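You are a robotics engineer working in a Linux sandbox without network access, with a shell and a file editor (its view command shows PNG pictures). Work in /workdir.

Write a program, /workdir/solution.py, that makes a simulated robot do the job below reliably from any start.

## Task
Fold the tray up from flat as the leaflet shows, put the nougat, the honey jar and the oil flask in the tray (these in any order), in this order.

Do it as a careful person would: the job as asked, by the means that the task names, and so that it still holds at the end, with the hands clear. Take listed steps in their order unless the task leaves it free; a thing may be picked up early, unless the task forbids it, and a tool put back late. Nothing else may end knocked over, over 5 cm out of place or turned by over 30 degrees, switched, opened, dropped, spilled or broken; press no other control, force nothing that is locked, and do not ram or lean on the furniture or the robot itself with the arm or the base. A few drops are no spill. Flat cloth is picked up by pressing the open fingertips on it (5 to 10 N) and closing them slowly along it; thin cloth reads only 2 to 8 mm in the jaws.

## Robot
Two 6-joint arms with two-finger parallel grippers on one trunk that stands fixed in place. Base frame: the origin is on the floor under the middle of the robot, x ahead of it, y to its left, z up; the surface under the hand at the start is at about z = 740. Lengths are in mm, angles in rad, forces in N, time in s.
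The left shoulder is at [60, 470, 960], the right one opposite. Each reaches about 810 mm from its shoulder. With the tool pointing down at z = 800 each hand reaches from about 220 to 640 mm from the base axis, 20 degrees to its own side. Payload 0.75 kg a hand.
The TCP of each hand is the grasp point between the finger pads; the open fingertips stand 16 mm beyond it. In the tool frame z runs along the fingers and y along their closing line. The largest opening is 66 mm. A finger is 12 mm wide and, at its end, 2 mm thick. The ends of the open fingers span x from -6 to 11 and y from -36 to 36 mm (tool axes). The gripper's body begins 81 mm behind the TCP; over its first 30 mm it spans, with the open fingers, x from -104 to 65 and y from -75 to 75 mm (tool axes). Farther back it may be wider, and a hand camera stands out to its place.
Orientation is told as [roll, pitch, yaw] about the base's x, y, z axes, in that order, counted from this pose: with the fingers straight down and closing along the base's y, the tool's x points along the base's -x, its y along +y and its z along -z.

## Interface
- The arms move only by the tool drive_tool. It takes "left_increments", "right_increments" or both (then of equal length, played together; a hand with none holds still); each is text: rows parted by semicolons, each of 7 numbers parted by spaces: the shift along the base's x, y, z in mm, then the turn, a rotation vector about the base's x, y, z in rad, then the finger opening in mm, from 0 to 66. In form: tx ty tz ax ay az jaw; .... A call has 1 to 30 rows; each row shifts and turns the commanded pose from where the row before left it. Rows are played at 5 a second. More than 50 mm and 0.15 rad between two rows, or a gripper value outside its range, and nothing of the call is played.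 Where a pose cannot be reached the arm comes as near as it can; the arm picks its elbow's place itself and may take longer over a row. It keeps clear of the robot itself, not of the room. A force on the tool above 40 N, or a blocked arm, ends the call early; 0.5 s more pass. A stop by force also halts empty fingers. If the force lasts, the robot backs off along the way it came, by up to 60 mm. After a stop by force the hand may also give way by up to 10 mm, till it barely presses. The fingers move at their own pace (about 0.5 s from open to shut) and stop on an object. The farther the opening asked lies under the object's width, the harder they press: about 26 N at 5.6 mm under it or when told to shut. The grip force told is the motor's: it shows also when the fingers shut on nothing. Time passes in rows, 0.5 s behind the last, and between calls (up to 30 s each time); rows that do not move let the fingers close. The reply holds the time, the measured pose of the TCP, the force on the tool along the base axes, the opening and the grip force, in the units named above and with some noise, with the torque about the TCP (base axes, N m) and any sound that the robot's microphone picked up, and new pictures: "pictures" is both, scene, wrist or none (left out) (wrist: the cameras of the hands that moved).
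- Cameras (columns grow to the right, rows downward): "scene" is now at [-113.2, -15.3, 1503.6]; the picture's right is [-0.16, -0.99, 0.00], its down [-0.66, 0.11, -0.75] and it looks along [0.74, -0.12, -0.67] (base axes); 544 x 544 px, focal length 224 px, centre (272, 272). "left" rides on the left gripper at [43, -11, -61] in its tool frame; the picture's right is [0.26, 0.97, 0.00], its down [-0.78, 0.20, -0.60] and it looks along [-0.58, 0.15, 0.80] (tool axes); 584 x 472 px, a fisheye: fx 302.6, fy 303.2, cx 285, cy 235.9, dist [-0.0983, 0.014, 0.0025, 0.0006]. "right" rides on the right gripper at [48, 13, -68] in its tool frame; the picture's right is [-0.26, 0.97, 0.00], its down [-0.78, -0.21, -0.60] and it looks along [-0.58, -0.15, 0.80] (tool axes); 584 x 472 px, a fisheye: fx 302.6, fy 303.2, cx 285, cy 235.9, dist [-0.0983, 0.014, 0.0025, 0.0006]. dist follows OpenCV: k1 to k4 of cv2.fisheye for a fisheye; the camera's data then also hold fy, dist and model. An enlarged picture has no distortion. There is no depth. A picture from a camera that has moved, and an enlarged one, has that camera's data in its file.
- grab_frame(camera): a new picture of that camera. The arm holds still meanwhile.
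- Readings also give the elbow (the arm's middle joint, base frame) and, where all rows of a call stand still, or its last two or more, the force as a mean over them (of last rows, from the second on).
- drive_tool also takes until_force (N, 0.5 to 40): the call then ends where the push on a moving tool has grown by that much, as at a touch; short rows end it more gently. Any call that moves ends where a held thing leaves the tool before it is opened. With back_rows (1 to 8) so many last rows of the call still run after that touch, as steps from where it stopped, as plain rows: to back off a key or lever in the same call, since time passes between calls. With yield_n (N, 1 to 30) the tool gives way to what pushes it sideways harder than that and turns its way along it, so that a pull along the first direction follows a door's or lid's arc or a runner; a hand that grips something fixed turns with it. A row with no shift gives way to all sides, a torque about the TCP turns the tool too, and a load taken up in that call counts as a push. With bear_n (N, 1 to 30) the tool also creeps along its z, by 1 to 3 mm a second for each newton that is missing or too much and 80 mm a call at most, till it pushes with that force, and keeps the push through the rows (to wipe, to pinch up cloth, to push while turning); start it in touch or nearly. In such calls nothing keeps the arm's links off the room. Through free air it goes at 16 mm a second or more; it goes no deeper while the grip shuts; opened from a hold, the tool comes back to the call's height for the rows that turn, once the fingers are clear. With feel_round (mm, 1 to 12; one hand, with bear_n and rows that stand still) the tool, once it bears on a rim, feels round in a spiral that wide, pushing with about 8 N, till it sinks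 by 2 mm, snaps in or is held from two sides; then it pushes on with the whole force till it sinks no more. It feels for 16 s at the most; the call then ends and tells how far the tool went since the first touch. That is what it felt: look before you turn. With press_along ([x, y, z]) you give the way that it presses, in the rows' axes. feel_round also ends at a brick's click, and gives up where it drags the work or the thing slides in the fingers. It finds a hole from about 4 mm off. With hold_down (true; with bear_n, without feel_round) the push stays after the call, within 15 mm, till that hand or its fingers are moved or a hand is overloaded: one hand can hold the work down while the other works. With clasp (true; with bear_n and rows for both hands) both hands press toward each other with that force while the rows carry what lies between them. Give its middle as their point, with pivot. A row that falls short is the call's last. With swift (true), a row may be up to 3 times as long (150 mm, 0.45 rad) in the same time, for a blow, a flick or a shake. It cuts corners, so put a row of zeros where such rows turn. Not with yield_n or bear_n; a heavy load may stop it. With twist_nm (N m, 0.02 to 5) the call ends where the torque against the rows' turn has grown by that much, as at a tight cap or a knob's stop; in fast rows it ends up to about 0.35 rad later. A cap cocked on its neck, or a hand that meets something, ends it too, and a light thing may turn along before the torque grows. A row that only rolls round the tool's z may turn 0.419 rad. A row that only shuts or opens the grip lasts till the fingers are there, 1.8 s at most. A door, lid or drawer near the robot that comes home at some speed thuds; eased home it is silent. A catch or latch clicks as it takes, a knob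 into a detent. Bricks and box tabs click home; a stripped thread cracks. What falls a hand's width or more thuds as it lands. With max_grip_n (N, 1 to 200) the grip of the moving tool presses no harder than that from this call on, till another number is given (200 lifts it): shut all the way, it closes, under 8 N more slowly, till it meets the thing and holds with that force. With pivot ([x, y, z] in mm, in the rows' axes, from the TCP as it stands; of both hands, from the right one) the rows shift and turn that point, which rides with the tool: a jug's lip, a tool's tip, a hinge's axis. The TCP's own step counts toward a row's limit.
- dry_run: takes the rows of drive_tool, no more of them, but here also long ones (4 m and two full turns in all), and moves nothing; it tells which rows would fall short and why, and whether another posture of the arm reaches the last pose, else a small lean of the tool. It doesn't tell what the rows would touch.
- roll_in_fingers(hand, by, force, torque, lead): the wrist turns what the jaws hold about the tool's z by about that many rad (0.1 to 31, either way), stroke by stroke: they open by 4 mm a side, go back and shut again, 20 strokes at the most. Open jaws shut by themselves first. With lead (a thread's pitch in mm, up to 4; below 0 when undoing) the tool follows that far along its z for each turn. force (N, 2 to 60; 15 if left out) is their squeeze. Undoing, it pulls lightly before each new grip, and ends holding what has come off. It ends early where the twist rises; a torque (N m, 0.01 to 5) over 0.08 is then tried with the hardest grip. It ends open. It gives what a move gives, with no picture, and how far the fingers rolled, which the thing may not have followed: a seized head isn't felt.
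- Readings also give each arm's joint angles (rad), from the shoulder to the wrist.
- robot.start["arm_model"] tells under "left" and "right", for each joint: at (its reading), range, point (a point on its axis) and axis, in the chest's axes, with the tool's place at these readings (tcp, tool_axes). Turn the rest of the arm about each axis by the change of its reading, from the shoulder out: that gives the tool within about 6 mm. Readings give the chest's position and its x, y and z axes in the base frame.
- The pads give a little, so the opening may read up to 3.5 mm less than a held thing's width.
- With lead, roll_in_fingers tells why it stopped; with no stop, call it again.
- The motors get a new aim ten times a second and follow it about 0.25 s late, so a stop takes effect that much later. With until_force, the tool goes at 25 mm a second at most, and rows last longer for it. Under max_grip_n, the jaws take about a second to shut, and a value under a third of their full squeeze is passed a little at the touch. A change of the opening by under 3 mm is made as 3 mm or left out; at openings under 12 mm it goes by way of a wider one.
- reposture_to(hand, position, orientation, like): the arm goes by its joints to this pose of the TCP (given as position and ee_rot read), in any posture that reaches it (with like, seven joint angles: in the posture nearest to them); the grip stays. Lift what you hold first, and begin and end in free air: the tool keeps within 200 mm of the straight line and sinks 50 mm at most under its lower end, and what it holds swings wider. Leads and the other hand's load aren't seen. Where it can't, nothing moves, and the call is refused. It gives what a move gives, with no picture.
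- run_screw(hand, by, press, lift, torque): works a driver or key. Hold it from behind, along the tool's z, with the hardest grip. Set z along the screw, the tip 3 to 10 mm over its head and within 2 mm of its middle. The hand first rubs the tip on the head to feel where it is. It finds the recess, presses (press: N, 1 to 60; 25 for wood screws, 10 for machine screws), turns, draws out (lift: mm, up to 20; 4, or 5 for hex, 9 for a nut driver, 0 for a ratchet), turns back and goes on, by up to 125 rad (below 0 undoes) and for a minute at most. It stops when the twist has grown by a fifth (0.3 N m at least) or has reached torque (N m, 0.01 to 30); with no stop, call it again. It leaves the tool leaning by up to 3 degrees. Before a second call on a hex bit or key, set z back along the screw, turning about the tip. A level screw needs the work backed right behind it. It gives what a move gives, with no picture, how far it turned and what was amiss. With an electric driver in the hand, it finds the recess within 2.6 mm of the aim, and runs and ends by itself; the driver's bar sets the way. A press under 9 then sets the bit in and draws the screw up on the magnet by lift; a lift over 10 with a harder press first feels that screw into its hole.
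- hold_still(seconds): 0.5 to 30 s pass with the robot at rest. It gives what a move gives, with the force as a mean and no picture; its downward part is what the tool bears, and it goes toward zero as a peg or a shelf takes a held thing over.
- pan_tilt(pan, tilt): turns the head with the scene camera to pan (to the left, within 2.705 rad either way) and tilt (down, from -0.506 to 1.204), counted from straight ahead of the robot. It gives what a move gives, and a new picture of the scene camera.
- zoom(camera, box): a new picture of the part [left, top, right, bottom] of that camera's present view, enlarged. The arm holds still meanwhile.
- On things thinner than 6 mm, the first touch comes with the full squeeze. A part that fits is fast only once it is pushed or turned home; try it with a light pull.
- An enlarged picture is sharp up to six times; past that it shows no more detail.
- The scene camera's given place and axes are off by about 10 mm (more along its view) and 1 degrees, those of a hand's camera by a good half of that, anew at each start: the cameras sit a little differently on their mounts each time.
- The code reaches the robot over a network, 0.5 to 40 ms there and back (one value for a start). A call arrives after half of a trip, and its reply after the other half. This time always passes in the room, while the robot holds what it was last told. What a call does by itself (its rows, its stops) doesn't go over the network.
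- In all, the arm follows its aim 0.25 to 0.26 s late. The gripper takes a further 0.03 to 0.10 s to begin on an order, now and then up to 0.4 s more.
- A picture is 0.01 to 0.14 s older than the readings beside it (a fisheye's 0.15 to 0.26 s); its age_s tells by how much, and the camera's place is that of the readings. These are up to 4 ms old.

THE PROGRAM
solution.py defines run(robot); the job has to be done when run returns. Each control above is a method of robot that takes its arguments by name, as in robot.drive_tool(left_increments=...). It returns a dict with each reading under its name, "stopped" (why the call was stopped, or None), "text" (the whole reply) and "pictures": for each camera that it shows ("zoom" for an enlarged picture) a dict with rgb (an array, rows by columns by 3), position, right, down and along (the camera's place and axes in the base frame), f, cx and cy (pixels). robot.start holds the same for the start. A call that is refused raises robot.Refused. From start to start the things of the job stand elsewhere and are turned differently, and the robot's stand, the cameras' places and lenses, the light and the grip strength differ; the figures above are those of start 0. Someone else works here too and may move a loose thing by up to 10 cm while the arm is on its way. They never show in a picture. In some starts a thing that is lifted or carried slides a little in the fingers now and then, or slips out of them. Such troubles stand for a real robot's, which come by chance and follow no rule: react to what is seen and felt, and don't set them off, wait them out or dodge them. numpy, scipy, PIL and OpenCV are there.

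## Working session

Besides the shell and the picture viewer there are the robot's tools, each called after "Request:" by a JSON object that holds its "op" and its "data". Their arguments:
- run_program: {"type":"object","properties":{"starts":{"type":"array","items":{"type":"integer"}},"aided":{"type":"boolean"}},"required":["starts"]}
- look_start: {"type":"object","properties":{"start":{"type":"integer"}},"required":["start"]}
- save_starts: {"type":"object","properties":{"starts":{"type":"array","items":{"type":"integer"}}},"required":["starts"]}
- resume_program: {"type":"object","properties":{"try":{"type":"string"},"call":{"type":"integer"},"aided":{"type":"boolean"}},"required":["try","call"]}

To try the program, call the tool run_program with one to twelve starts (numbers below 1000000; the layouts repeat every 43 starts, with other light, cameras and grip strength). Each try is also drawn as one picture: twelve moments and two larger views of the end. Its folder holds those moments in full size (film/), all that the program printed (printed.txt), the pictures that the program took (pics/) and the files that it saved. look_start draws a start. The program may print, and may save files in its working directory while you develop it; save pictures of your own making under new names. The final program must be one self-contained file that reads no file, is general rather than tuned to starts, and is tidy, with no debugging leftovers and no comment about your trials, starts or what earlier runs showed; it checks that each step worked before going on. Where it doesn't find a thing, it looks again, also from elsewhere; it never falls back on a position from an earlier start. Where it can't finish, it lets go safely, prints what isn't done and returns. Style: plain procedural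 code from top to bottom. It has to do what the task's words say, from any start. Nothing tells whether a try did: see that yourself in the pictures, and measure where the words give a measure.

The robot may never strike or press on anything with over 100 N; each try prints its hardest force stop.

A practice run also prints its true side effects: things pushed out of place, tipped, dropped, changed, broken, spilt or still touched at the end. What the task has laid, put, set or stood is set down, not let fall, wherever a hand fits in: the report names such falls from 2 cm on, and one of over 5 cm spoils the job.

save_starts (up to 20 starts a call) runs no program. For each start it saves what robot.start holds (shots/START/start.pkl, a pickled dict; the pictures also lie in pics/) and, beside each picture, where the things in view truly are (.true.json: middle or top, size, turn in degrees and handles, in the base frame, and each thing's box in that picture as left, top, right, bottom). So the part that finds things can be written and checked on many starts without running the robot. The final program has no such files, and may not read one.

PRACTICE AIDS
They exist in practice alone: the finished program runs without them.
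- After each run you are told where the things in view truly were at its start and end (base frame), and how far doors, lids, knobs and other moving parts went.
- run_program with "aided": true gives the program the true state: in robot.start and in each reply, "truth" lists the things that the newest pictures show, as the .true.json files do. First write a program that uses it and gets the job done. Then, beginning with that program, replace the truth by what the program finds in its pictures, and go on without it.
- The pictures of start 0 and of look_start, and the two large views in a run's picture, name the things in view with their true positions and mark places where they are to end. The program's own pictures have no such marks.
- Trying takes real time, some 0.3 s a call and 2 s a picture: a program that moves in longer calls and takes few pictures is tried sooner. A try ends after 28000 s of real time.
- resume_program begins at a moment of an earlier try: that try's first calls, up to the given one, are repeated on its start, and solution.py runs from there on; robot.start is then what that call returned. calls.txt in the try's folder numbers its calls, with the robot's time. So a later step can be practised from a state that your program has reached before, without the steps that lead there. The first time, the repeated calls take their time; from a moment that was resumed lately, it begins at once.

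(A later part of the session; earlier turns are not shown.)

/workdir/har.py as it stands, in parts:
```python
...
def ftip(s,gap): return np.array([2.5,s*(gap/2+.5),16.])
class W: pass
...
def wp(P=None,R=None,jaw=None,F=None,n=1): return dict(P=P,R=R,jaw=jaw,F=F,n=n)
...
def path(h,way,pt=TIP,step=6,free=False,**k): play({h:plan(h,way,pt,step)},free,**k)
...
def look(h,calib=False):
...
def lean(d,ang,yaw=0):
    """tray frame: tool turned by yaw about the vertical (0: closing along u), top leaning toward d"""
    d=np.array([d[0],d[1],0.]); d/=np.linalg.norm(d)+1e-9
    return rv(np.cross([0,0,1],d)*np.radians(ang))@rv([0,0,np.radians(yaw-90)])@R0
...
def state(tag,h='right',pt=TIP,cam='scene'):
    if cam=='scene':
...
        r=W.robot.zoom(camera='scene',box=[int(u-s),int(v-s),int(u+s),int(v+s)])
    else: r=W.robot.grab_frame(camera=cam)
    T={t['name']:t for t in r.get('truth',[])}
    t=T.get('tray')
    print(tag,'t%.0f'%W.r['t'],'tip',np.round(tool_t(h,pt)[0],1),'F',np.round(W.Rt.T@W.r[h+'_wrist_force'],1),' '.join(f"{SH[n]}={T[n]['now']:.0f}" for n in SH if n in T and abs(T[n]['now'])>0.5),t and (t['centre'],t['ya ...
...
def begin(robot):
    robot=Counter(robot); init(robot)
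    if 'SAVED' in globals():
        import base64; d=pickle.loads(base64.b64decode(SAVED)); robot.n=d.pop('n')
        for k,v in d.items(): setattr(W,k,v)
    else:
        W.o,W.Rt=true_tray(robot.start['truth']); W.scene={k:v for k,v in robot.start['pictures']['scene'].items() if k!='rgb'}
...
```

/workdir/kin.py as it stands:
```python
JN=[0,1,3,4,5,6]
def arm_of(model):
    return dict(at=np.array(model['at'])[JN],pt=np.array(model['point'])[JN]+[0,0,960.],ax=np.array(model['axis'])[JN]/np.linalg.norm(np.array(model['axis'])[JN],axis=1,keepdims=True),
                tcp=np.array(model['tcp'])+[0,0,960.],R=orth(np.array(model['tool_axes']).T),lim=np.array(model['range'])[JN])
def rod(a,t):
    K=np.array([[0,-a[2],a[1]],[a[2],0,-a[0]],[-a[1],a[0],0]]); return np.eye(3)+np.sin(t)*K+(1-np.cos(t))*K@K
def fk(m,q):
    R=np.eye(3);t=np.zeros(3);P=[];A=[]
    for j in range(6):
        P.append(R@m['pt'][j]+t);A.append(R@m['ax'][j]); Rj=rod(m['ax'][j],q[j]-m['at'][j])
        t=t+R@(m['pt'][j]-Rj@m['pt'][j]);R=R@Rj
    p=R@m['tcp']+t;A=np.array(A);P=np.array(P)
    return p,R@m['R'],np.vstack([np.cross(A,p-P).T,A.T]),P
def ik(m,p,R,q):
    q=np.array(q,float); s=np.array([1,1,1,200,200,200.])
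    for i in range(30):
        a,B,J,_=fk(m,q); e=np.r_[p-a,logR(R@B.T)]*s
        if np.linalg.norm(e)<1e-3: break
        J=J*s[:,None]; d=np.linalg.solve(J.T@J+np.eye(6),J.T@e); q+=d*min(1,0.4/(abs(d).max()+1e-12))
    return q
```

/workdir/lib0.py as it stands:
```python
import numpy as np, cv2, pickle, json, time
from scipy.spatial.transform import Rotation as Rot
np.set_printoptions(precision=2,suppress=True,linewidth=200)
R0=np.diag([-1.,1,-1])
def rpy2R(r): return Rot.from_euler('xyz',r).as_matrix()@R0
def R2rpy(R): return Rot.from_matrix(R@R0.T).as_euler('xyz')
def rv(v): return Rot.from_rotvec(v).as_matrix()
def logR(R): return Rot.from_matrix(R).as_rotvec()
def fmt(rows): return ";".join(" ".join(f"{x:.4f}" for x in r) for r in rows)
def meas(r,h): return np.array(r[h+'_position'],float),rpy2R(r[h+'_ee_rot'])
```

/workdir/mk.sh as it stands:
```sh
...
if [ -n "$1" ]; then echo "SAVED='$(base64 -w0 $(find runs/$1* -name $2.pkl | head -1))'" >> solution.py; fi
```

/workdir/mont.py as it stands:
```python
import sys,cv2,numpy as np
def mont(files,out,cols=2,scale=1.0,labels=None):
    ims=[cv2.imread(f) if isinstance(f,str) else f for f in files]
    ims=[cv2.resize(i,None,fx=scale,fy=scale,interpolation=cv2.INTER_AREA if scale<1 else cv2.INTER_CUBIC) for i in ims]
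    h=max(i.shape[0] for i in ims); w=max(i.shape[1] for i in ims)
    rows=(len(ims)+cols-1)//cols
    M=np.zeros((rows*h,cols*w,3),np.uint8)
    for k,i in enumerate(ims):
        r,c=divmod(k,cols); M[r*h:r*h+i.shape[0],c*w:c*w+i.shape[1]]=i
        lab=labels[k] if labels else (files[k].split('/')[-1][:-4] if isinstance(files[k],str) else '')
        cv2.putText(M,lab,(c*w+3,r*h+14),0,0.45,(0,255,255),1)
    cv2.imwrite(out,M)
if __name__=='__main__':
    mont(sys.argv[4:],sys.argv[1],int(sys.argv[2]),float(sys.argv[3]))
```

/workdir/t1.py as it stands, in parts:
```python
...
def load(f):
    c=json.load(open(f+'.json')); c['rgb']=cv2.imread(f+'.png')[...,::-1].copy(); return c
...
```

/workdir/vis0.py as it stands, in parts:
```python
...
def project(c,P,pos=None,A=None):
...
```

```bash
cd /workdir; cat >> har.py <<'E'
def close(P,s=20):
    u,v=project(W.scene,W.o+W.Rt@np.array(P,float)); W.robot.zoom(camera='scene',box=[int(u-s),int(v-s),int(u+s),int(v+s)])
E
sed -i 's/:.0f}" for n in SH if n in T and abs(T\[n\]\[.now.\])>0.5/:.1f}" for n in SH if n in T and abs(T[n]["now"])>0.15/' har.py; sed -i "s/f\"{SH\[n\]}={T\[n\]\['now'\]:.1f}\"/f\"{SH[n]}={T[n]['now']:g}\"/" har.py
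cat > exp.py <<'E'
def run(robot):
    begin(robot)
    L,Rr='left','right'
    R=rv([np.radians(-12),0,0])@lean([-1,0],8,90)
    s=np.sign(R[1,1]); pt=ftip(s,66); u=-50
    path(Rr,[[u,119,0.5]],pt,3); state('in',Rr,pt); close([u,120,0])
    path(Rr,[wp(F=[0,-9,-2],n=4)],pt,3); state('in',Rr,pt); close([u,120,0]); look(Rr); state('in',Rr,pt)
    for f in(0,2,4,6,8,10,12):
        path(Rr,[wp(F=[0,-9,f],n=2)],pt,3); state('f%d'%f,Rr,pt); close([u,120,0])
E
sh mk.sh 016 edge
```

```text
(no output)
```

Request:
{"op": "resume_program", "data": {"try": "runs/016_start0", "call": 33, "aided": true}}

```text
start 0: the program ran to its end; ended at 41 s after 30 calls; force stops 0; side effects: wg tray is still touched; picture: runs/017_start0/film.png
truly, at the start (base frame, mm): tray middle [376.0, -76.0, 741.0], turned 94.0 degrees; nougat middle [436.0, 253.0, 756.0], turned -86.0 degrees; tray inside top [372.0, -76.0, 743.0], turned 94.0 degrees; honey jar middle [325.0, 243.0, 772.0], turned 64.0 degrees; oil flask middle [496.0, -496.0, 803.0], turned -166.0 degrees; tray right inner wall middle [361.0, 128.0, 741.0], turned to 0.0 degrees (shut 90.0, open 0.0); tray right wall top middle [363.0, 98.0, 741.0], turned to 0.0 degrees (shut 90.0, open 0.0); tray right outer wall middle [365.0, 69.0, 741.0], turned to 0.0 degrees (shut 90.0, open 0.0); tray right back ear middle [274.0, 62.0, 741.0], turned to 0.0 degrees (shut 90.0, open 0.0); tray right front ear middle [457.0, 75.0, 741.0], turned to 0.0 degrees (shut 90.0, open 0.0); tray back wall middle [283.0, -83.0, 741.0], turned to 0.0 degrees (shut 90.0, open 0.0); tray left back ear middle [294.0, -227.0, 741.0], turned to 0.0 degrees (shut 90.0, open 0.0); tray left outer wall middle [386.0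, -221.0, 741.0], turned to 0.0 degrees (shut 90.0, open 0.0); tray front wall middle [468.0, -69.0, 741.0], turned to 0.0 degrees (shut 90.0, open 0.0); tray left wall top middle [388.0, -250.0, 741.0], turned to 0.0 degrees (shut 90.0, open 0.0); tray left inner wall middle [390.0, -280.0, 741.0], turned to 0.0 degrees (shut 90.0, open 0.0)
truly, at the end (base frame, mm): tray middle [382.0, -75.0, 741.0], turned 97.0 degrees; nougat middle [436.0, 253.0, 756.0], turned -86.0 degrees; tray inside top [378.0, -76.0, 743.0], turned 97.0 degrees; honey jar middle [325.0, 243.0, 772.0], turned 64.0 degrees; oil flask middle [496.0, -496.0, 803.0], turned -166.0 degrees; tray back wall middle [289.0, -87.0, 741.0], turned to -0.0 degrees (shut 90.0, open 0.0); tray right outer wall middle [364.0, 69.0, 742.0], turned to 0.0 degrees (shut 90.0, open 0.0); tray right wall top middle [361.0, 98.0, 742.0], turned to -0.0 degrees (shut 90.0, open 0.0); tray left back ear middle [308.0, -230.0, 742.0], turned to 0.0 degrees (shut 90.0, open 0.0); tray right front ear middle [456.0, 79.0, 742.0], turned to 0.0 degrees (shut 90.0, open 0.0); tray right back ear middle [273.0, 57.0, 742.0], turned to 0.0 degrees (shut 90.0, open 0.0); tray right inner wall middle [357.0, 127.0, 742.0], turned to -0.0 degrees (shut 90.0, open 0.0); tray front wall middle [474.0, -64.0, 742.0], turned to 0.0 degrees (shut 90.0, open 0.0); tray left outer wall middle [399.0, -219.0, 742.0], turned to 0.1 degrees (shut 90.0, open 0.0); tray left wall top middle [403.0, -249.0, 742.0], turned to 0.0 degrees (shut 90.0, open 0.0); tray left inner wall middle [407.0, -278.0, 742.0], turned to -0.0 degrees (shut 90.0, open 0.0)
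truly, parts that move: tray right inner wall turns from 90 (shut) to 0 (open) degrees: 0 at the start, 0 to 0 on the way, -0 at the end; tray right wall top turns from 90 (shut) to 0 (open) degrees: 0 at the start, 0 to 0 on the way, -0 at the end; tray right outer wall turns from 90 (shut) to 0 (open) degrees: 0 at the start, 0 to 0 on the way, 0 at the end; tray right back ear turns from 90 (shut) to 0 (open) degrees: 0 at the start, 0 to 0 on the way, 0 at the end; tray right front ear turns from 90 (shut) to 0 (open) degrees: 0 at the start, 0 to 0 on the way, 0 at the end; tray back wall turns from 90 (shut) to 0 (open) degrees: 0 at the start, 0 to 0 on the way, -0 at the end; tray left back ear turns from 90 (shut) to 0 (open) degrees: 0 at the start, 0 to 0 on the way, 0 at the end; tray left outer wall turns from 90 (shut) to 0 (open) degrees: 0 at the start, 0 to 0.1 on the way, 0.1 at the end
in t31 tip [-51.  119.4   0.3] F [-3.8  3.7  1. ]  ([376.0, -76.0, 741.0], 94.0, 0)
in t33 tip [-52.8 113.9   0.7] F [-4.4  7.6  2.9]  ([379.0, -76.0, 741.0], 96.0, 0)
look right dp [-2.95 -0.98 -3.43] dR [-1.74 -0.61  1.99] 107 0.09
in t34 tip [-48.8 119.3   0.8] F [-3.7  7.9  1.5]  ([380.0, -76.0, 741.0], 96.0, 0)
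f0 t35 tip [-47.2 117.1   1.5] F [-3.2  8.9  1.7]  ([381.0, -75.0, 741.0], 96.0, 0)
f2 t36 tip [-47.2 116.6   1.7] F [-1.8  5.9  1.4]  ([381.0, -75.0, 741.0], 97.0, 0)
f4 t37 tip [-46.4 115.8   2. ] F [-1.   5.2  0.6]  ([382.0, -75.0, 741.0], 97.0, 0)
f6 t38 tip [-45.9 113.7   2.7] F [-0.3  3.2  1.3]  ([382.0, -75.0, 741.0], 97.0, 0)
f8 t39 tip [-48.5 105.5   4. ] F [ 0.4  0.1 -1.6]  ([382.0, -75.0, 741.0], 97.0, 0)
f10 t40 tip [-47.2 104.3   5.1] F [-1.4  1.2 -2.5]  ([382.0, -75.0, 741.0], 97.0, 0)
f12 t41 tip [-46.6 103.7   5.6] F [-1.9  0.2 -3.7]  ([382.0, -75.0, 741.0], 97.0, 0)
```

```bash
cd /workdir; d=$(ls -d runs/* | tail -1); python3 - $d <<'E'
import sys,glob,json,cv2
from mont import mont
fs=[f for f in sorted(glob.glob(sys.argv[1]+'/pics/*zoom.png')) if json.load(open(f[:-3]+'json'))['f']>2000]
mont([cv2.imread(f)[150:350,150:400] for f in fs[:8]],'tmp/m.png',4,1.5,[f[-12:] for f in fs[:8]])
E
```

```text
(no output)
```

View /workdir/tmp/m.png

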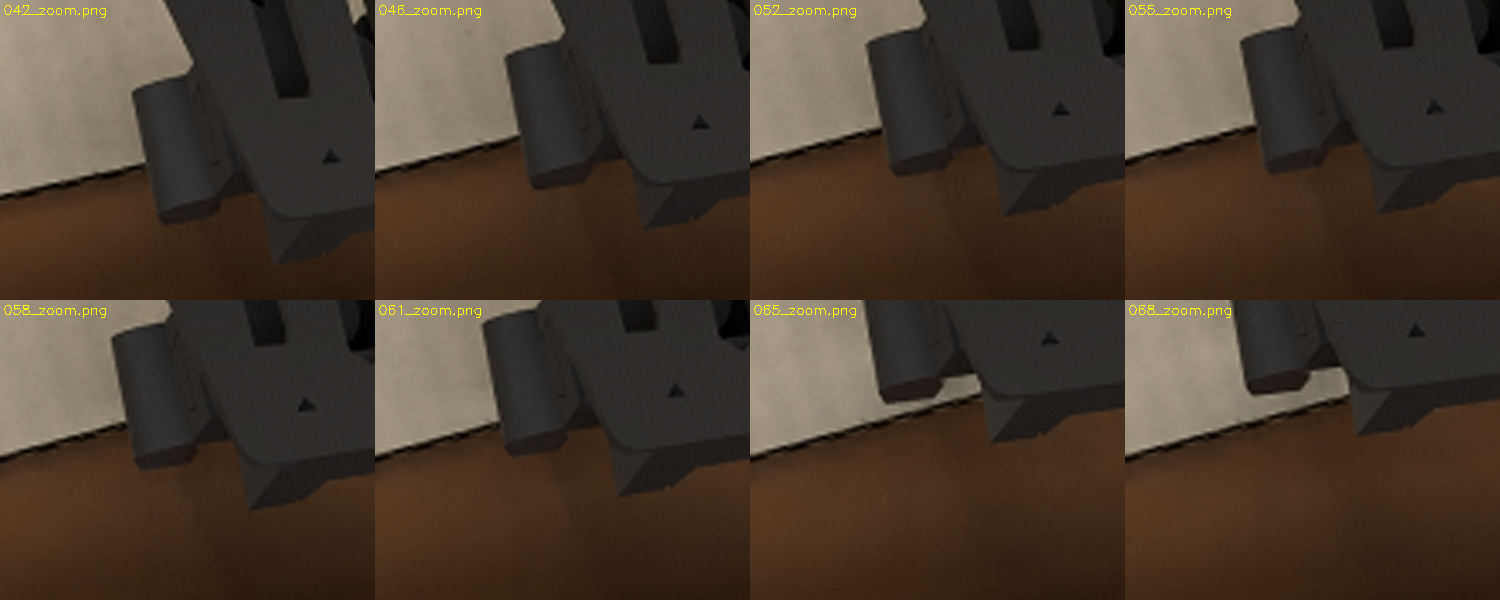

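```bash
cd /workdir && ls && cat mk.sh && cat lib0.py && cat kin.py
```

```text
exp.py
har.py
kin.py
lib0.py
mk.sh
mont.py
pics
runs
shots
show_start.py
solution.py
start0
summ.py
t1.py
t2.py
t3.py
t4.py
t5.py
t6.py
t7.py
tmp
vis0.py
cat lib0.py vis0.py kin.py har.py exp.py > solution.py
if [ -n "$1" ]; then echo "SAVED='$(base64 -w0 $(find runs/$1* -name $2.pkl | head -1))'" >> solution.py; fi
import numpy as np, cv2, pickle, json, time
from scipy.spatial.transform import Rotation as Rot
np.set_printoptions(precision=2,suppress=True,linewidth=200)
R0=np.diag([-1.,1,-1])
def rpy2R(r): return Rot.from_euler('xyz',r).as_matrix()@R0
def R2rpy(R): return Rot.from_matrix(R@R0.T).as_euler('xyz')
def rv(v): return Rot.from_rotvec(v).as_matrix()
def logR(R): return Rot.from_matrix(R).as_rotvec()
def fmt(rows): return ";".join(" ".join(f"{x:.4f}" for x in r) for r in rows)
def meas(r,h): return np.array(r[h+'_position'],float),rpy2R(r[h+'_ee_rot'])
JN=[0,1,3,4,5,6]
def arm_of(model):
    return dict(at=np.array(model['at'])[JN],pt=np.array(model['point'])[JN]+[0,0,960.],ax=np.array(model['axis'])[JN]/np.linalg.norm(np.array(model['axis'])[JN],axis=1,keepdims=True),
                tcp=np.array(model['tcp'])+[0,0,960.],R=orth(np.array(model['tool_axes']).T),lim=np.array(model['range'])[JN])
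def rod(a,t):
    K=np.array([[0,-a[2],a[1]],[a[2],0,-a[0]],[-a[1],a[0],0]]); return np.eye(3)+np.sin(t)*K+(1-np.cos(t))*K@K
def fk(m,q):
    R=np.eye(3);t=np.zeros(3);P=[];A=[]
    for j in range(6):
        P.append(R@m['pt'][j]+t);A.append(R@m['ax'][j]); Rj=rod(m['ax'][j],q[j]-m['at'][j])
        t=t+R@(m['pt'][j]-Rj@m['pt'][j]);R=R@Rj
    p=R@m['tcp']+t;A=np.array(A);P=np.array(P)
    return p,R@m['R'],np.vstack([np.cross(A,p-P).T,A.T]),P
def ik(m,p,R,q):
    q=np.array(q,float); s=np.array([1,1,1,200,200,200.])
    for i in range(30):
        a,B,J,_=fk(m,q); e=np.r_[p-a,logR(R@B.T)]*s
        if np.linalg.norm(e)<1e-3: break
        J=J*s[:,None]; d=np.linalg.solve(J.T@J+np.eye(6),J.T@e); q+=d*min(1,0.4/(abs(d).max()+1e-12))
    return q
```

```bash
cd /workdir && cat har.py && cat exp.py
```

```text
TIP=np.array([2.5,0,16.])
def ftip(s,gap): return np.array([2.5,s*(gap/2+.5),16.])
class W: pass
def init(robot):
    W.robot=robot; W.r=robot.start; W.jaw={h:66 for h in('left','right')}; W.cam={}
    if 'SAVED' in globals(): return
    W.arm={h:arm_of(robot.start['arm_model'][h]) for h in W.jaw}; W.qv={};W.s={};W.l={};W.F={}
    for h in W.jaw: anchor(h,True)
    W.dR={h:np.eye(3) for h in W.jaw}; W.dp={h:np.zeros(3) for h in W.jaw}
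def tool(h):
    """estimated true tool pose, base frame"""
    p,R=meas(W.r,h); Rt=W.dR[h]@R
    return p+R@TIP+W.dp[h]-Rt@TIP,Rt
def tool_t(h,pt=TIP):
    p,R=tool(h); return W.Rt.T@(p+R@pt-W.o),W.Rt.T@R
DEAD=np.array([2.2,11.,6.8,2.7,3.2,2.5])/1000
def qmeas(h): return ik(W.arm[h],*meas(W.r,h),np.array(W.r[h+'_joint angles'])[JN])
KP=np.array([78,275,255,65,160,40.])
def anchor(h,reset=False):
    q=qmeas(h); W.s[h]=np.zeros(6) if reset else np.clip(W.qv[h]+W.s[h]+W.l[h]-q,-DEAD,DEAD); W.qv[h]=q; W.l[h]=np.zeros(6); W.F[h]=np.zeros(3)
def rest(s=0.5): W.r=W.robot.hold_still(seconds=s)
def to_read(h,P,R,pt):
    Rw=W.Rt@R; tip=W.o+W.Rt@np.array(P,float)+Rw@(TIP-pt); Rr=W.dR[h].T@Rw
    return tip-W.dp[h]-Rr@TIP,Rr
def aim(h,pt=TIP):
    p,R=fk(W.arm[h],W.qv[h])[:2]; Rt=W.dR[h]@R
    return W.Rt.T@(p+R@TIP+W.dp[h]+Rt@(pt-TIP)-W.o),W.Rt.T@Rt
def wp(P=None,R=None,jaw=None,F=None,n=1): return dict(P=P,R=R,jaw=jaw,F=F,n=n)
def plan(h,way,pt=TIP,step=25,astep=0.09):
    P,R=aim(h,pt); out=[]; jaw=W.jaw[h]; F=W.F[h]
    for w in way:
        if not isinstance(w,dict): w=wp(w)
        P1=P if w['P'] is None else np.array(w['P'],float); R1=R if w['R'] is None else w['R']; j1=jaw if w['jaw'] is None else w['jaw']; F1=F if w['F'] is None else np.array(w['F'],float); r=logR(R1@R.T)
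        n=int(max(w['n'],np.ceil(np.linalg.norm(P1-P)/step),np.ceil(np.linalg.norm(r)/astep)))
        out+=[(P+(P1-P)*i/n,rv(r*i/n)@R,j1,F+(F1-F)*i/n,pt) for i in range(1,n+1)]; P,R,jaw,F=P1,R1,j1,F1
    return out
def play(plans,free=True,**k):
    n=max(len(p) for p in plans.values()); rows={}
    for h,pl in plans.items():
        m=W.arm[h]; s=W.s[h].copy(); q=W.qv[h]; p0,A0=fk(m,q+s+W.l[h])[:2]; rows[h]=[]
        for i in range(n):
            P,R,jaw,F,pt=pl[min(i,len(pl)-1)]; q1=ik(m,*to_read(h,P,R,pt),q); s=np.clip(s+12*(q1-q),-DEAD,DEAD); q=q1
            _,A,J,_=fk(m,q); Fw=W.Rt@F; l=J.T@np.r_[Fw,np.cross(A@pt,Fw)]/1000/KP
            p1,A1=fk(m,q+s+l)[:2]; rows[h].append([*(p1-p0),*logR(A1@A0.T),jaw]); p0,A0=p1,A1
        if (q<m['lim'][:,0]).any() or (q>m['lim'][:,1]).any(): print('  LIMIT',h,q)
        W.qv[h]=q; W.s[h]=s; W.l[h]=l; W.F[h]=F; W.jaw[h]=jaw
    for i in range(0,n,30):
        W.r=W.robot.drive_tool(**{h+'_increments':fmt(r[i:i+30]) for h,r in rows.items()},**k)
        if W.r['stopped']: print('  stopped',W.r['stopped']); break
    for h in plans:
        if W.r['stopped'] or 'bear_n' in k: anchor(h,True)
        elif free: anchor(h)
def go(h,tgt,R=None,pt=TIP,jaw=None,tol=None,step=25,free=True,**k):
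    play({h:plan(h,[wp(tgt,R,jaw,[0,0,0])],pt,step)},free,**k)
    if tol:
        for i in range(5):
            if np.linalg.norm(tool_t(h,pt)[0]-tgt)<tol: break
            play({h:plan(h,[wp(tgt)],pt)})
def path(h,way,pt=TIP,step=6,free=False,**k): play({h:plan(h,way,pt,step)},free,**k)
def hold(h,z=3,N=20,pt=TIP):
    P=tool_t(h,pt)[0]; path(h,[wp([P[0],P[1],z],n=2),wp(F=[0,0,-N],n=2)],pt,3)
def bear(h,n,rows=3,**k):
    W.r=W.robot.drive_tool(**{h+'_increments':fmt([[0]*6+[W.jaw[h]]]*rows)},bear_n=n,press_along=[0,0,-1],**k); anchor(h,True)
def grab(h):
    r=W.robot.grab_frame(camera=h); W.truth=r.get('truth'); return r['pictures'][h]
def look(h,calib=False):
    rest(); c=grab(h); p,R=meas(W.r,h)
    if calib:
        A=R.T@orth(cam_axes(c)); f=fit_fingers(c,R.T@(c['position']-p),A,66); W.cam[h]=(f[0],A); print('cam',h,f[0],f[1])
    cp,cA=W.cam[h]; pt,Rt=tool(h)
    f=fit_flat(c,W.Rt.T@(pt+Rt@cp-W.o),W.Rt.T@Rt@cA)
    if f is None: print('look failed'); return
    Rt=W.Rt@f[1]@cA.T; pt=W.o+W.Rt@f[0]-Rt@cp
    W.dR[h]=Rt@R.T; W.dp[h]=pt+Rt@TIP-p-R@TIP
    print('look',h,'dp',W.dp[h],'dR',np.degrees(logR(W.dR[h])),f[2],round(f[3],2))
def lean(d,ang,yaw=0):
    """tray frame: tool turned by yaw about the vertical (0: closing along u), top leaning toward d"""
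    d=np.array([d[0],d[1],0.]); d/=np.linalg.norm(d)+1e-9
    return rv(np.cross([0,0,1],d)*np.radians(ang))@rv([0,0,np.radians(yaw-90)])@R0
SH={'tray front wall':'F','tray back wall':'B','tray left outer wall':'Lo','tray left wall top':'Lt','tray left inner wall':'Li','tray right outer wall':'Ro','tray right wall top':'Rt','tray right inner wall':'Ri','tray left front ear':'LF','tray left back ear':'LB','tray right front ear':'RF','tray right back ear':'RB'}
def state(tag,h='right',pt=TIP,cam='scene'):
    if cam=='scene':
        c=W.scene; u,v=project(c,W.o+[0,0,30]); s=75
        r=W.robot.zoom(camera='scene',box=[int(u-s),int(v-s),int(u+s),int(v+s)])
    else: r=W.robot.grab_frame(camera=cam)
    T={t['name']:t for t in r.get('truth',[])}
    t=T.get('tray')
    print(tag,'t%.0f'%W.r['t'],'tip',np.round(tool_t(h,pt)[0],1),'F',np.round(W.Rt.T@W.r[h+'_wrist_force'],1),' '.join(f"{SH[n]}={T[n]['now']:g}" for n in SH if n in T and abs(T[n]["now"])>0.15),t and (t['centre'],t['yaw'],t['tilt']))
class Counter:
    def __init__(s,r): s._r=r; s.n=0; s.start=r.start; s.Refused=r.Refused
    def __getattr__(s,k):
        f=getattr(s._r,k)
        def g(**a):
            out=f(**a); s.n+=1; return out
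        return g
def begin(robot):
    robot=Counter(robot); init(robot)
    if 'SAVED' in globals():
        import base64; d=pickle.loads(base64.b64decode(SAVED)); robot.n=d.pop('n')
        for k,v in d.items(): setattr(W,k,v)
    else:
        W.o,W.Rt=true_tray(robot.start['truth']); W.scene={k:v for k,v in robot.start['pictures']['scene'].items() if k!='rgb'}
def save(name):
    rest(); d={k:v for k,v in vars(W).items() if not k.startswith('__') and k not in('robot','r','truth')}; d['n']=W.robot.n
    pickle.dump(d,open(name+'.pkl','wb')); print('CHECKPOINT',name,W.robot.n)
def retray():
    r=W.robot.grab_frame(camera='scene'); T={t['name']:t for t in r['truth']}; t=T['tray']; yaw=np.radians(t['yaw'])
    if np.sin(yaw)<0: yaw+=np.pi
    W.o=np.array([*t['centre'][:2],TABLE_Z]); W.Rt=rv([0,0,yaw])
def close(P,s=20):
    u,v=project(W.scene,W.o+W.Rt@np.array(P,float)); W.robot.zoom(camera='scene',box=[int(u-s),int(v-s),int(u+s),int(v+s)])
def run(robot):
    begin(robot)
    L,Rr='left','right'
    R=rv([np.radians(-12),0,0])@lean([-1,0],8,90)
    s=np.sign(R[1,1]); pt=ftip(s,66); u=-50
    path(Rr,[[u,119,0.5]],pt,3); state('in',Rr,pt); close([u,120,0])
    path(Rr,[wp(F=[0,-9,-2],n=4)],pt,3); state('in',Rr,pt); close([u,120,0]); look(Rr); state('in',Rr,pt)
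    for f in(0,2,4,6,8,10,12):
        path(Rr,[wp(F=[0,-9,f],n=2)],pt,3); state('f%d'%f,Rr,pt); close([u,120,0])
```

```bash
cd /workdir && cat vis0.py && cat t1.py && cat mont.py && cat summ.py; ls runs
```

```text
TABLE_Z=740.0; CARD=3.0
def cam_axes(c): return np.array([c['right'],c['down'],c['along']],float).T
def project(c,P,pos=None,A=None):
    pos=np.asarray(c['position'],float) if pos is None else pos
    A=cam_axes(c) if A is None else A
    q=(np.asarray(P,float)-pos)@A
    if c.get('model')=='fisheye':
        r=np.hypot(q[...,0],q[...,1])+1e-9; th=np.arctan2(r,q[...,2]); k=c['dist']; t2=th*th
        s=th*(1+t2*(k[0]+t2*(k[1]+t2*(k[2]+t2*k[3]))))/r
        return np.stack([c['cx']+c['f']*s*q[...,0],c['cy']+c['fy']*s*q[...,1]],-1)
    z=np.maximum(q[...,2],1e-3)
    return np.stack([c['cx']+c['f']*q[...,0]/z,c['cy']+c['f']*q[...,1]/z],-1)
def ray_cam(c,px):
    px=np.asarray(px,float)
    x=(px[...,0]-c['cx'])/c['f']; y=(px[...,1]-c['cy'])/c.get('fy',c['f'])
    if c.get('model')=='fisheye':
        d=np.hypot(x,y)+1e-9; th=d.copy(); k=c['dist']
        for _ in range(12):
            t2=th*th; th=d/(1+t2*(k[0]+t2*(k[1]+t2*(k[2]+t2*k[3]))))
        return np.stack([np.sin(th)*x/d,np.sin(th)*y/d,np.cos(th)],-1)
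    v=np.stack([x,y,np.ones_like(x)],-1); return v/np.linalg.norm(v,axis=-1,keepdims=True)
QUARTER=[(0,119.7),(114.9,119.7),(114.9,117.5),(152,114.5),(176.5,101),(176.5,73),(173,69.3),(171.4,68.3),(171.4,64),(178,64),(229,61),(229,47),(232,46),(232,24),(229,23),(229,0)]
def outline():
    q=np.array(QUARTER)
    return np.vstack([q,(q*[1,-1])[::-1],q*[-1,-1],(q*[-1,1])[::-1]])
def edge_samples(step=6):
    segs=[((0,119.7),(112,119.7)),((118,117.3),(150,114.7)),((154,113.4),(174.5,102.1)),((176.5,99),(176.5,75)),((182,63.8),(226,61.2)),((229,59),(229,50)),((229,20),(229,0))]
    P=[];N=[]
    for a,b in segs:
        a=np.array(a,float);b=np.array(b,float);L=np.linalg.norm(b-a);t=(b-a)/L;n=np.array([-t[1],t[0]])
        for s in np.linspace(0,1,int(L/step)+2):
            for m in([1,1],[1,-1],[-1,1],[-1,-1]):
                P.append([*((a+(b-a)*s)*m),CARD]);N.append([*(n*m),0])
    return np.array(P),np.array(N)
def sample(im,xy):
    return cv2.remap(im,xy[...,0].astype('f4'),xy[...,1].astype('f4'),cv2.INTER_LINEAR,borderMode=cv2.BORDER_CONSTANT,borderValue=0)
def fit_flat(c,pos,A,ranges=(30,20,12,8,5,3,3),prior=(15,0.08)):
    """camera pose (pos, A) in the tray frame refined on the blank's outline"""
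    im=cv2.GaussianBlur(c['rgb'].astype('f4'),(0,0),0.8)
    P,N=edge_samples(); pos0=pos.copy(); A0=A.copy()
    for rg in ranges:
        p=project(c,P,pos,A); tn=project(c,P+np.cross(N,[0,0,1.]),pos,A)-p
        n=np.stack([-tn[:,1],tn[:,0]],1); n/=np.linalg.norm(n,axis=1,keepdims=True)+1e-9
        n*=np.sign(((project(c,P+N,pos,A)-p)*n).sum(1))[:,None]
        s=np.arange(-rg-4,rg+4.1,0.5)
        col=sample(im,p[:,None]+n[:,None]*s[None,:,None])
        b=col[...,2]; g=b[:,6:-10]-b[:,10:-6]
        ins=col[:,:-16]; out=col[:,16:]
        ok=(out[...,0]>1.45*out[...,2])&(out[...,0]>25)&(ins[...,2]>0.6*ins[...,0])&(ins[...,2]>1.6*out[...,2])
        g=np.where(ok,g,0); k=g.argmax(1); i=np.arange(len(k)); good=(g[i,k]>12)&(k>0)&(k<g.shape[1]-1)
        kk=np.clip(k,1,g.shape[1]-2); g0=b[:,6:-10]-b[:,10:-6]; den=g0[i,kk-1]-2*g0[i,kk]+g0[i,kk+1]
        d=s[8:-8][k]+np.clip(0.5*(g0[i,kk-1]-g0[i,kk+1])/np.minimum(den,-1e-3),-1,1)*0.5
        if good.sum()<20: return None
        tgt=(p+n*d[:,None])[good]; ng=n[good]; Pg=P[good]
        for it in range(4):
            f=lambda x:((project(c,Pg,pos+x[:3],rv(x[3:])@A)-tgt)*ng).sum(1)
            r0=f(np.zeros(6)); J=np.stack([(f(np.eye(6)[j]*e)-r0)/e for j,e in enumerate([.1]*3+[1e-3]*3)],1)
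            sc=max(0.7,rg/4); w=1/(1+(r0/sc)**2)/sc**2/4
            W=np.diag([1/prior[0]**2]*3+[1/prior[1]**2]*3); x0=np.r_[pos-pos0,logR(A@A0.T)]
            x=-np.linalg.solve(J.T@(J*w[:,None])+W,J.T@(w*r0)+W@x0)
            pos=pos+x[:3];A=rv(x[3:])@A
    return pos,A,int((abs(r0)<1.5).sum()),float(np.median(abs(r0)))
def true_tray(things):
    T={t['name']:t for t in things}; t=T['tray']; yaw=np.radians(t['yaw'])
    if 'tray right inner wall' in T and 'tray left inner wall' in T and T['tray right inner wall']['now']==0 and T['tray left outer wall']['now']==0:
        d=np.array(T['tray right inner wall']['pivot'])-T['tray left inner wall']['pivot']; yaw=np.arctan2(d[1],d[0])
    if np.sin(yaw)<0: yaw+=np.pi
    return np.array([*t['centre'][:2],TABLE_Z]),rv([0,0,yaw])
def orth(A):
    u,_,v=np.linalg.svd(A); return u@v
FING=dict(xa=-2.65,xb=7.65,sa=0.31,sb=0.2,si=0.08,so=0.46,th=1.8)
def finger_edges(gap,F=FING):
    """silhouette near the tips as seen from the hand camera: points, tangents, a point inside"""
    P=[];T=[];I=[]
    for s in(1,-1):
        a=np.array([F['xa'],s*(gap/2+.5),16.]);b=np.array([F['xb'],s*(gap/2+.5),16.]);c=b+[0,s*F['th'],0]
        mid=np.array([2.5,s*(gap/2+3),4.])
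        for p,t,ls in((a,np.array([-F['sa'],s*F['si'],-1]),np.arange(2,26,2.)),(a,np.array([1.,0,0]),np.arange(1.5,9,0.8)),(c,np.array([F['sb'],s*F['so'],-1]),np.arange(2,26,2.))):
            for l in ls: P.append(p+t*l);T.append(t);I.append(mid)
    return np.array(P),np.array(T),np.array(I)
def fit_fingers(c,pos,A,gap,F=FING):
    """camera place in the tool frame, refined on the fingertips' outline"""
    im=cv2.GaussianBlur(np.log(c['rgb'][...,0].astype('f4')+10),(0,0),0.7)
    P,T,I=finger_edges(gap,F)
    p=project(c,P,pos,A); tn=project(c,P+T*.5,pos,A)-p; n=np.stack([-tn[:,1],tn[:,0]],1); n/=np.linalg.norm(n,axis=1,keepdims=True)
    n*=np.sign(((p-project(c,I,pos,A))*n).sum(1))[:,None]
    g=np.arange(-21,21.1,1.4); D=np.stack(np.meshgrid(g,g,g),-1).reshape(-1,3)
    q=project(c,P[None,::2]-D[:,None],pos,A)
    sc=np.clip(sample(im,q+2.5*n[::2])-sample(im,q-2.5*n[::2]),-0.3,0.5).sum(1)
    pos=pos+D[sc.argmax()]
    for rg in(5,3,2):
        p=project(c,P,pos,A); s=np.arange(-rg-1,rg+1.1,0.25)
        b=np.exp(sample(im,p[:,None]+n[:,None]*s[None,:,None])); gr=b[:,8:]-b[:,:-8]; k=gr.argmax(1)
        good=(gr.max(1)>10)&(k>0)&(k<gr.shape[1]-1); tgt=p+n*s[4:-4][k][:,None]
        if good.sum()<25: return None
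        for it in range(3):
            f=lambda x:((project(c,P,pos+x,A)-tgt)*n).sum(1)
            r=f(np.zeros(3));J=np.stack([(f(e*.1)-r)/.1 for e in np.eye(3)],1);w=good/(1+(r/1.0)**2)
            pos=pos-np.linalg.solve(J.T@(J*w[:,None]),J.T@(w*r))
    return pos,int((good&(abs(r)<1)).sum()),r,good
exec(open('lib0.py').read()); exec(open('vis0.py').read())
def things(s):
    T={}
    for c in ['scene','left','right']:
        for t in json.load(open(f'shots/{s}/pics/000_{c}.true.json'))['things']: T[t['name']]=t
    return list(T.values())
def load(f):
    c=json.load(open(f+'.json')); c['rgb']=cv2.imread(f+'.png')[...,::-1].copy(); return c
if __name__=='__main__':
  o,Rt=true_tray(things(0))
  for f in ['002_right','003_right','004_right','012_right']:
    c=load('runs/004_start0/pics/'+f)
    pos=Rt.T@(c['position']-o);A=Rt.T@orth(cam_axes(c))
    r=fit_flat(c,pos,A)
    print(f,Rt@(r[0]-pos),np.degrees(Rt@logR(r[1]@A.T)),r[2:])
  for s in range(12):
    d=pickle.load(open(f'shots/{s}/start.pkl','rb')); o,Rt=true_tray(things(s))
    for h in ['left','right']:
        c=d['pictures'][h]
        pos=Rt.T@(c['position']-o);A=Rt.T@orth(cam_axes(c))
        r=fit_flat(c,pos,A)
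        p,R=meas(d,h)
        if r: print(s,h,Rt@(r[0]-pos),np.degrees(Rt@logR(r[1]@A.T)),r[2],round(r[3],2),R.T@(c['position']-p))
import sys,cv2,numpy as np
def mont(files,out,cols=2,scale=1.0,labels=None):
    ims=[cv2.imread(f) if isinstance(f,str) else f for f in files]
    ims=[cv2.resize(i,None,fx=scale,fy=scale,interpolation=cv2.INTER_AREA if scale<1 else cv2.INTER_CUBIC) for i in ims]
    h=max(i.shape[0] for i in ims); w=max(i.shape[1] for i in ims)
    rows=(len(ims)+cols-1)//cols
    M=np.zeros((rows*h,cols*w,3),np.uint8)
    for k,i in enumerate(ims):
        r,c=divmod(k,cols); M[r*h:r*h+i.shape[0],c*w:c*w+i.shape[1]]=i
        lab=labels[k] if labels else (files[k].split('/')[-1][:-4] if isinstance(files[k],str) else '')
        cv2.putText(M,lab,(c*w+3,r*h+14),0,0.45,(0,255,255),1)
    cv2.imwrite(out,M)
if __name__=='__main__':
    mont(sys.argv[4:],sys.argv[1],int(sys.argv[2]),float(sys.argv[3]))
import json,sys,glob
for s in range(43):
    try:
        T={}
        for c in ['scene','left','right']:
            for t in json.load(open(f'shots/{s}/pics/000_{c}.true.json'))['things']: T[t['name']]=t
    except FileNotFoundError: continue
    o=f'{s}: '
    for n in ['tray','nougat','honey jar','oil flask']:
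        t=T.get(n)
        o+= f"{n} {[int(x) for x in t['centre']]} {[int(x) for x in t['size']]} y{int(t['yaw'])} | " if t else f'{n} ? | '
    print(o)
003_start0
004_start0
005_start0
006_start0
007_start0
008_start0
009_start0
010_start0
010_start1
011_start0
012_start0
013_start0
014_start0
015_start0
016_start0
017_start0
```

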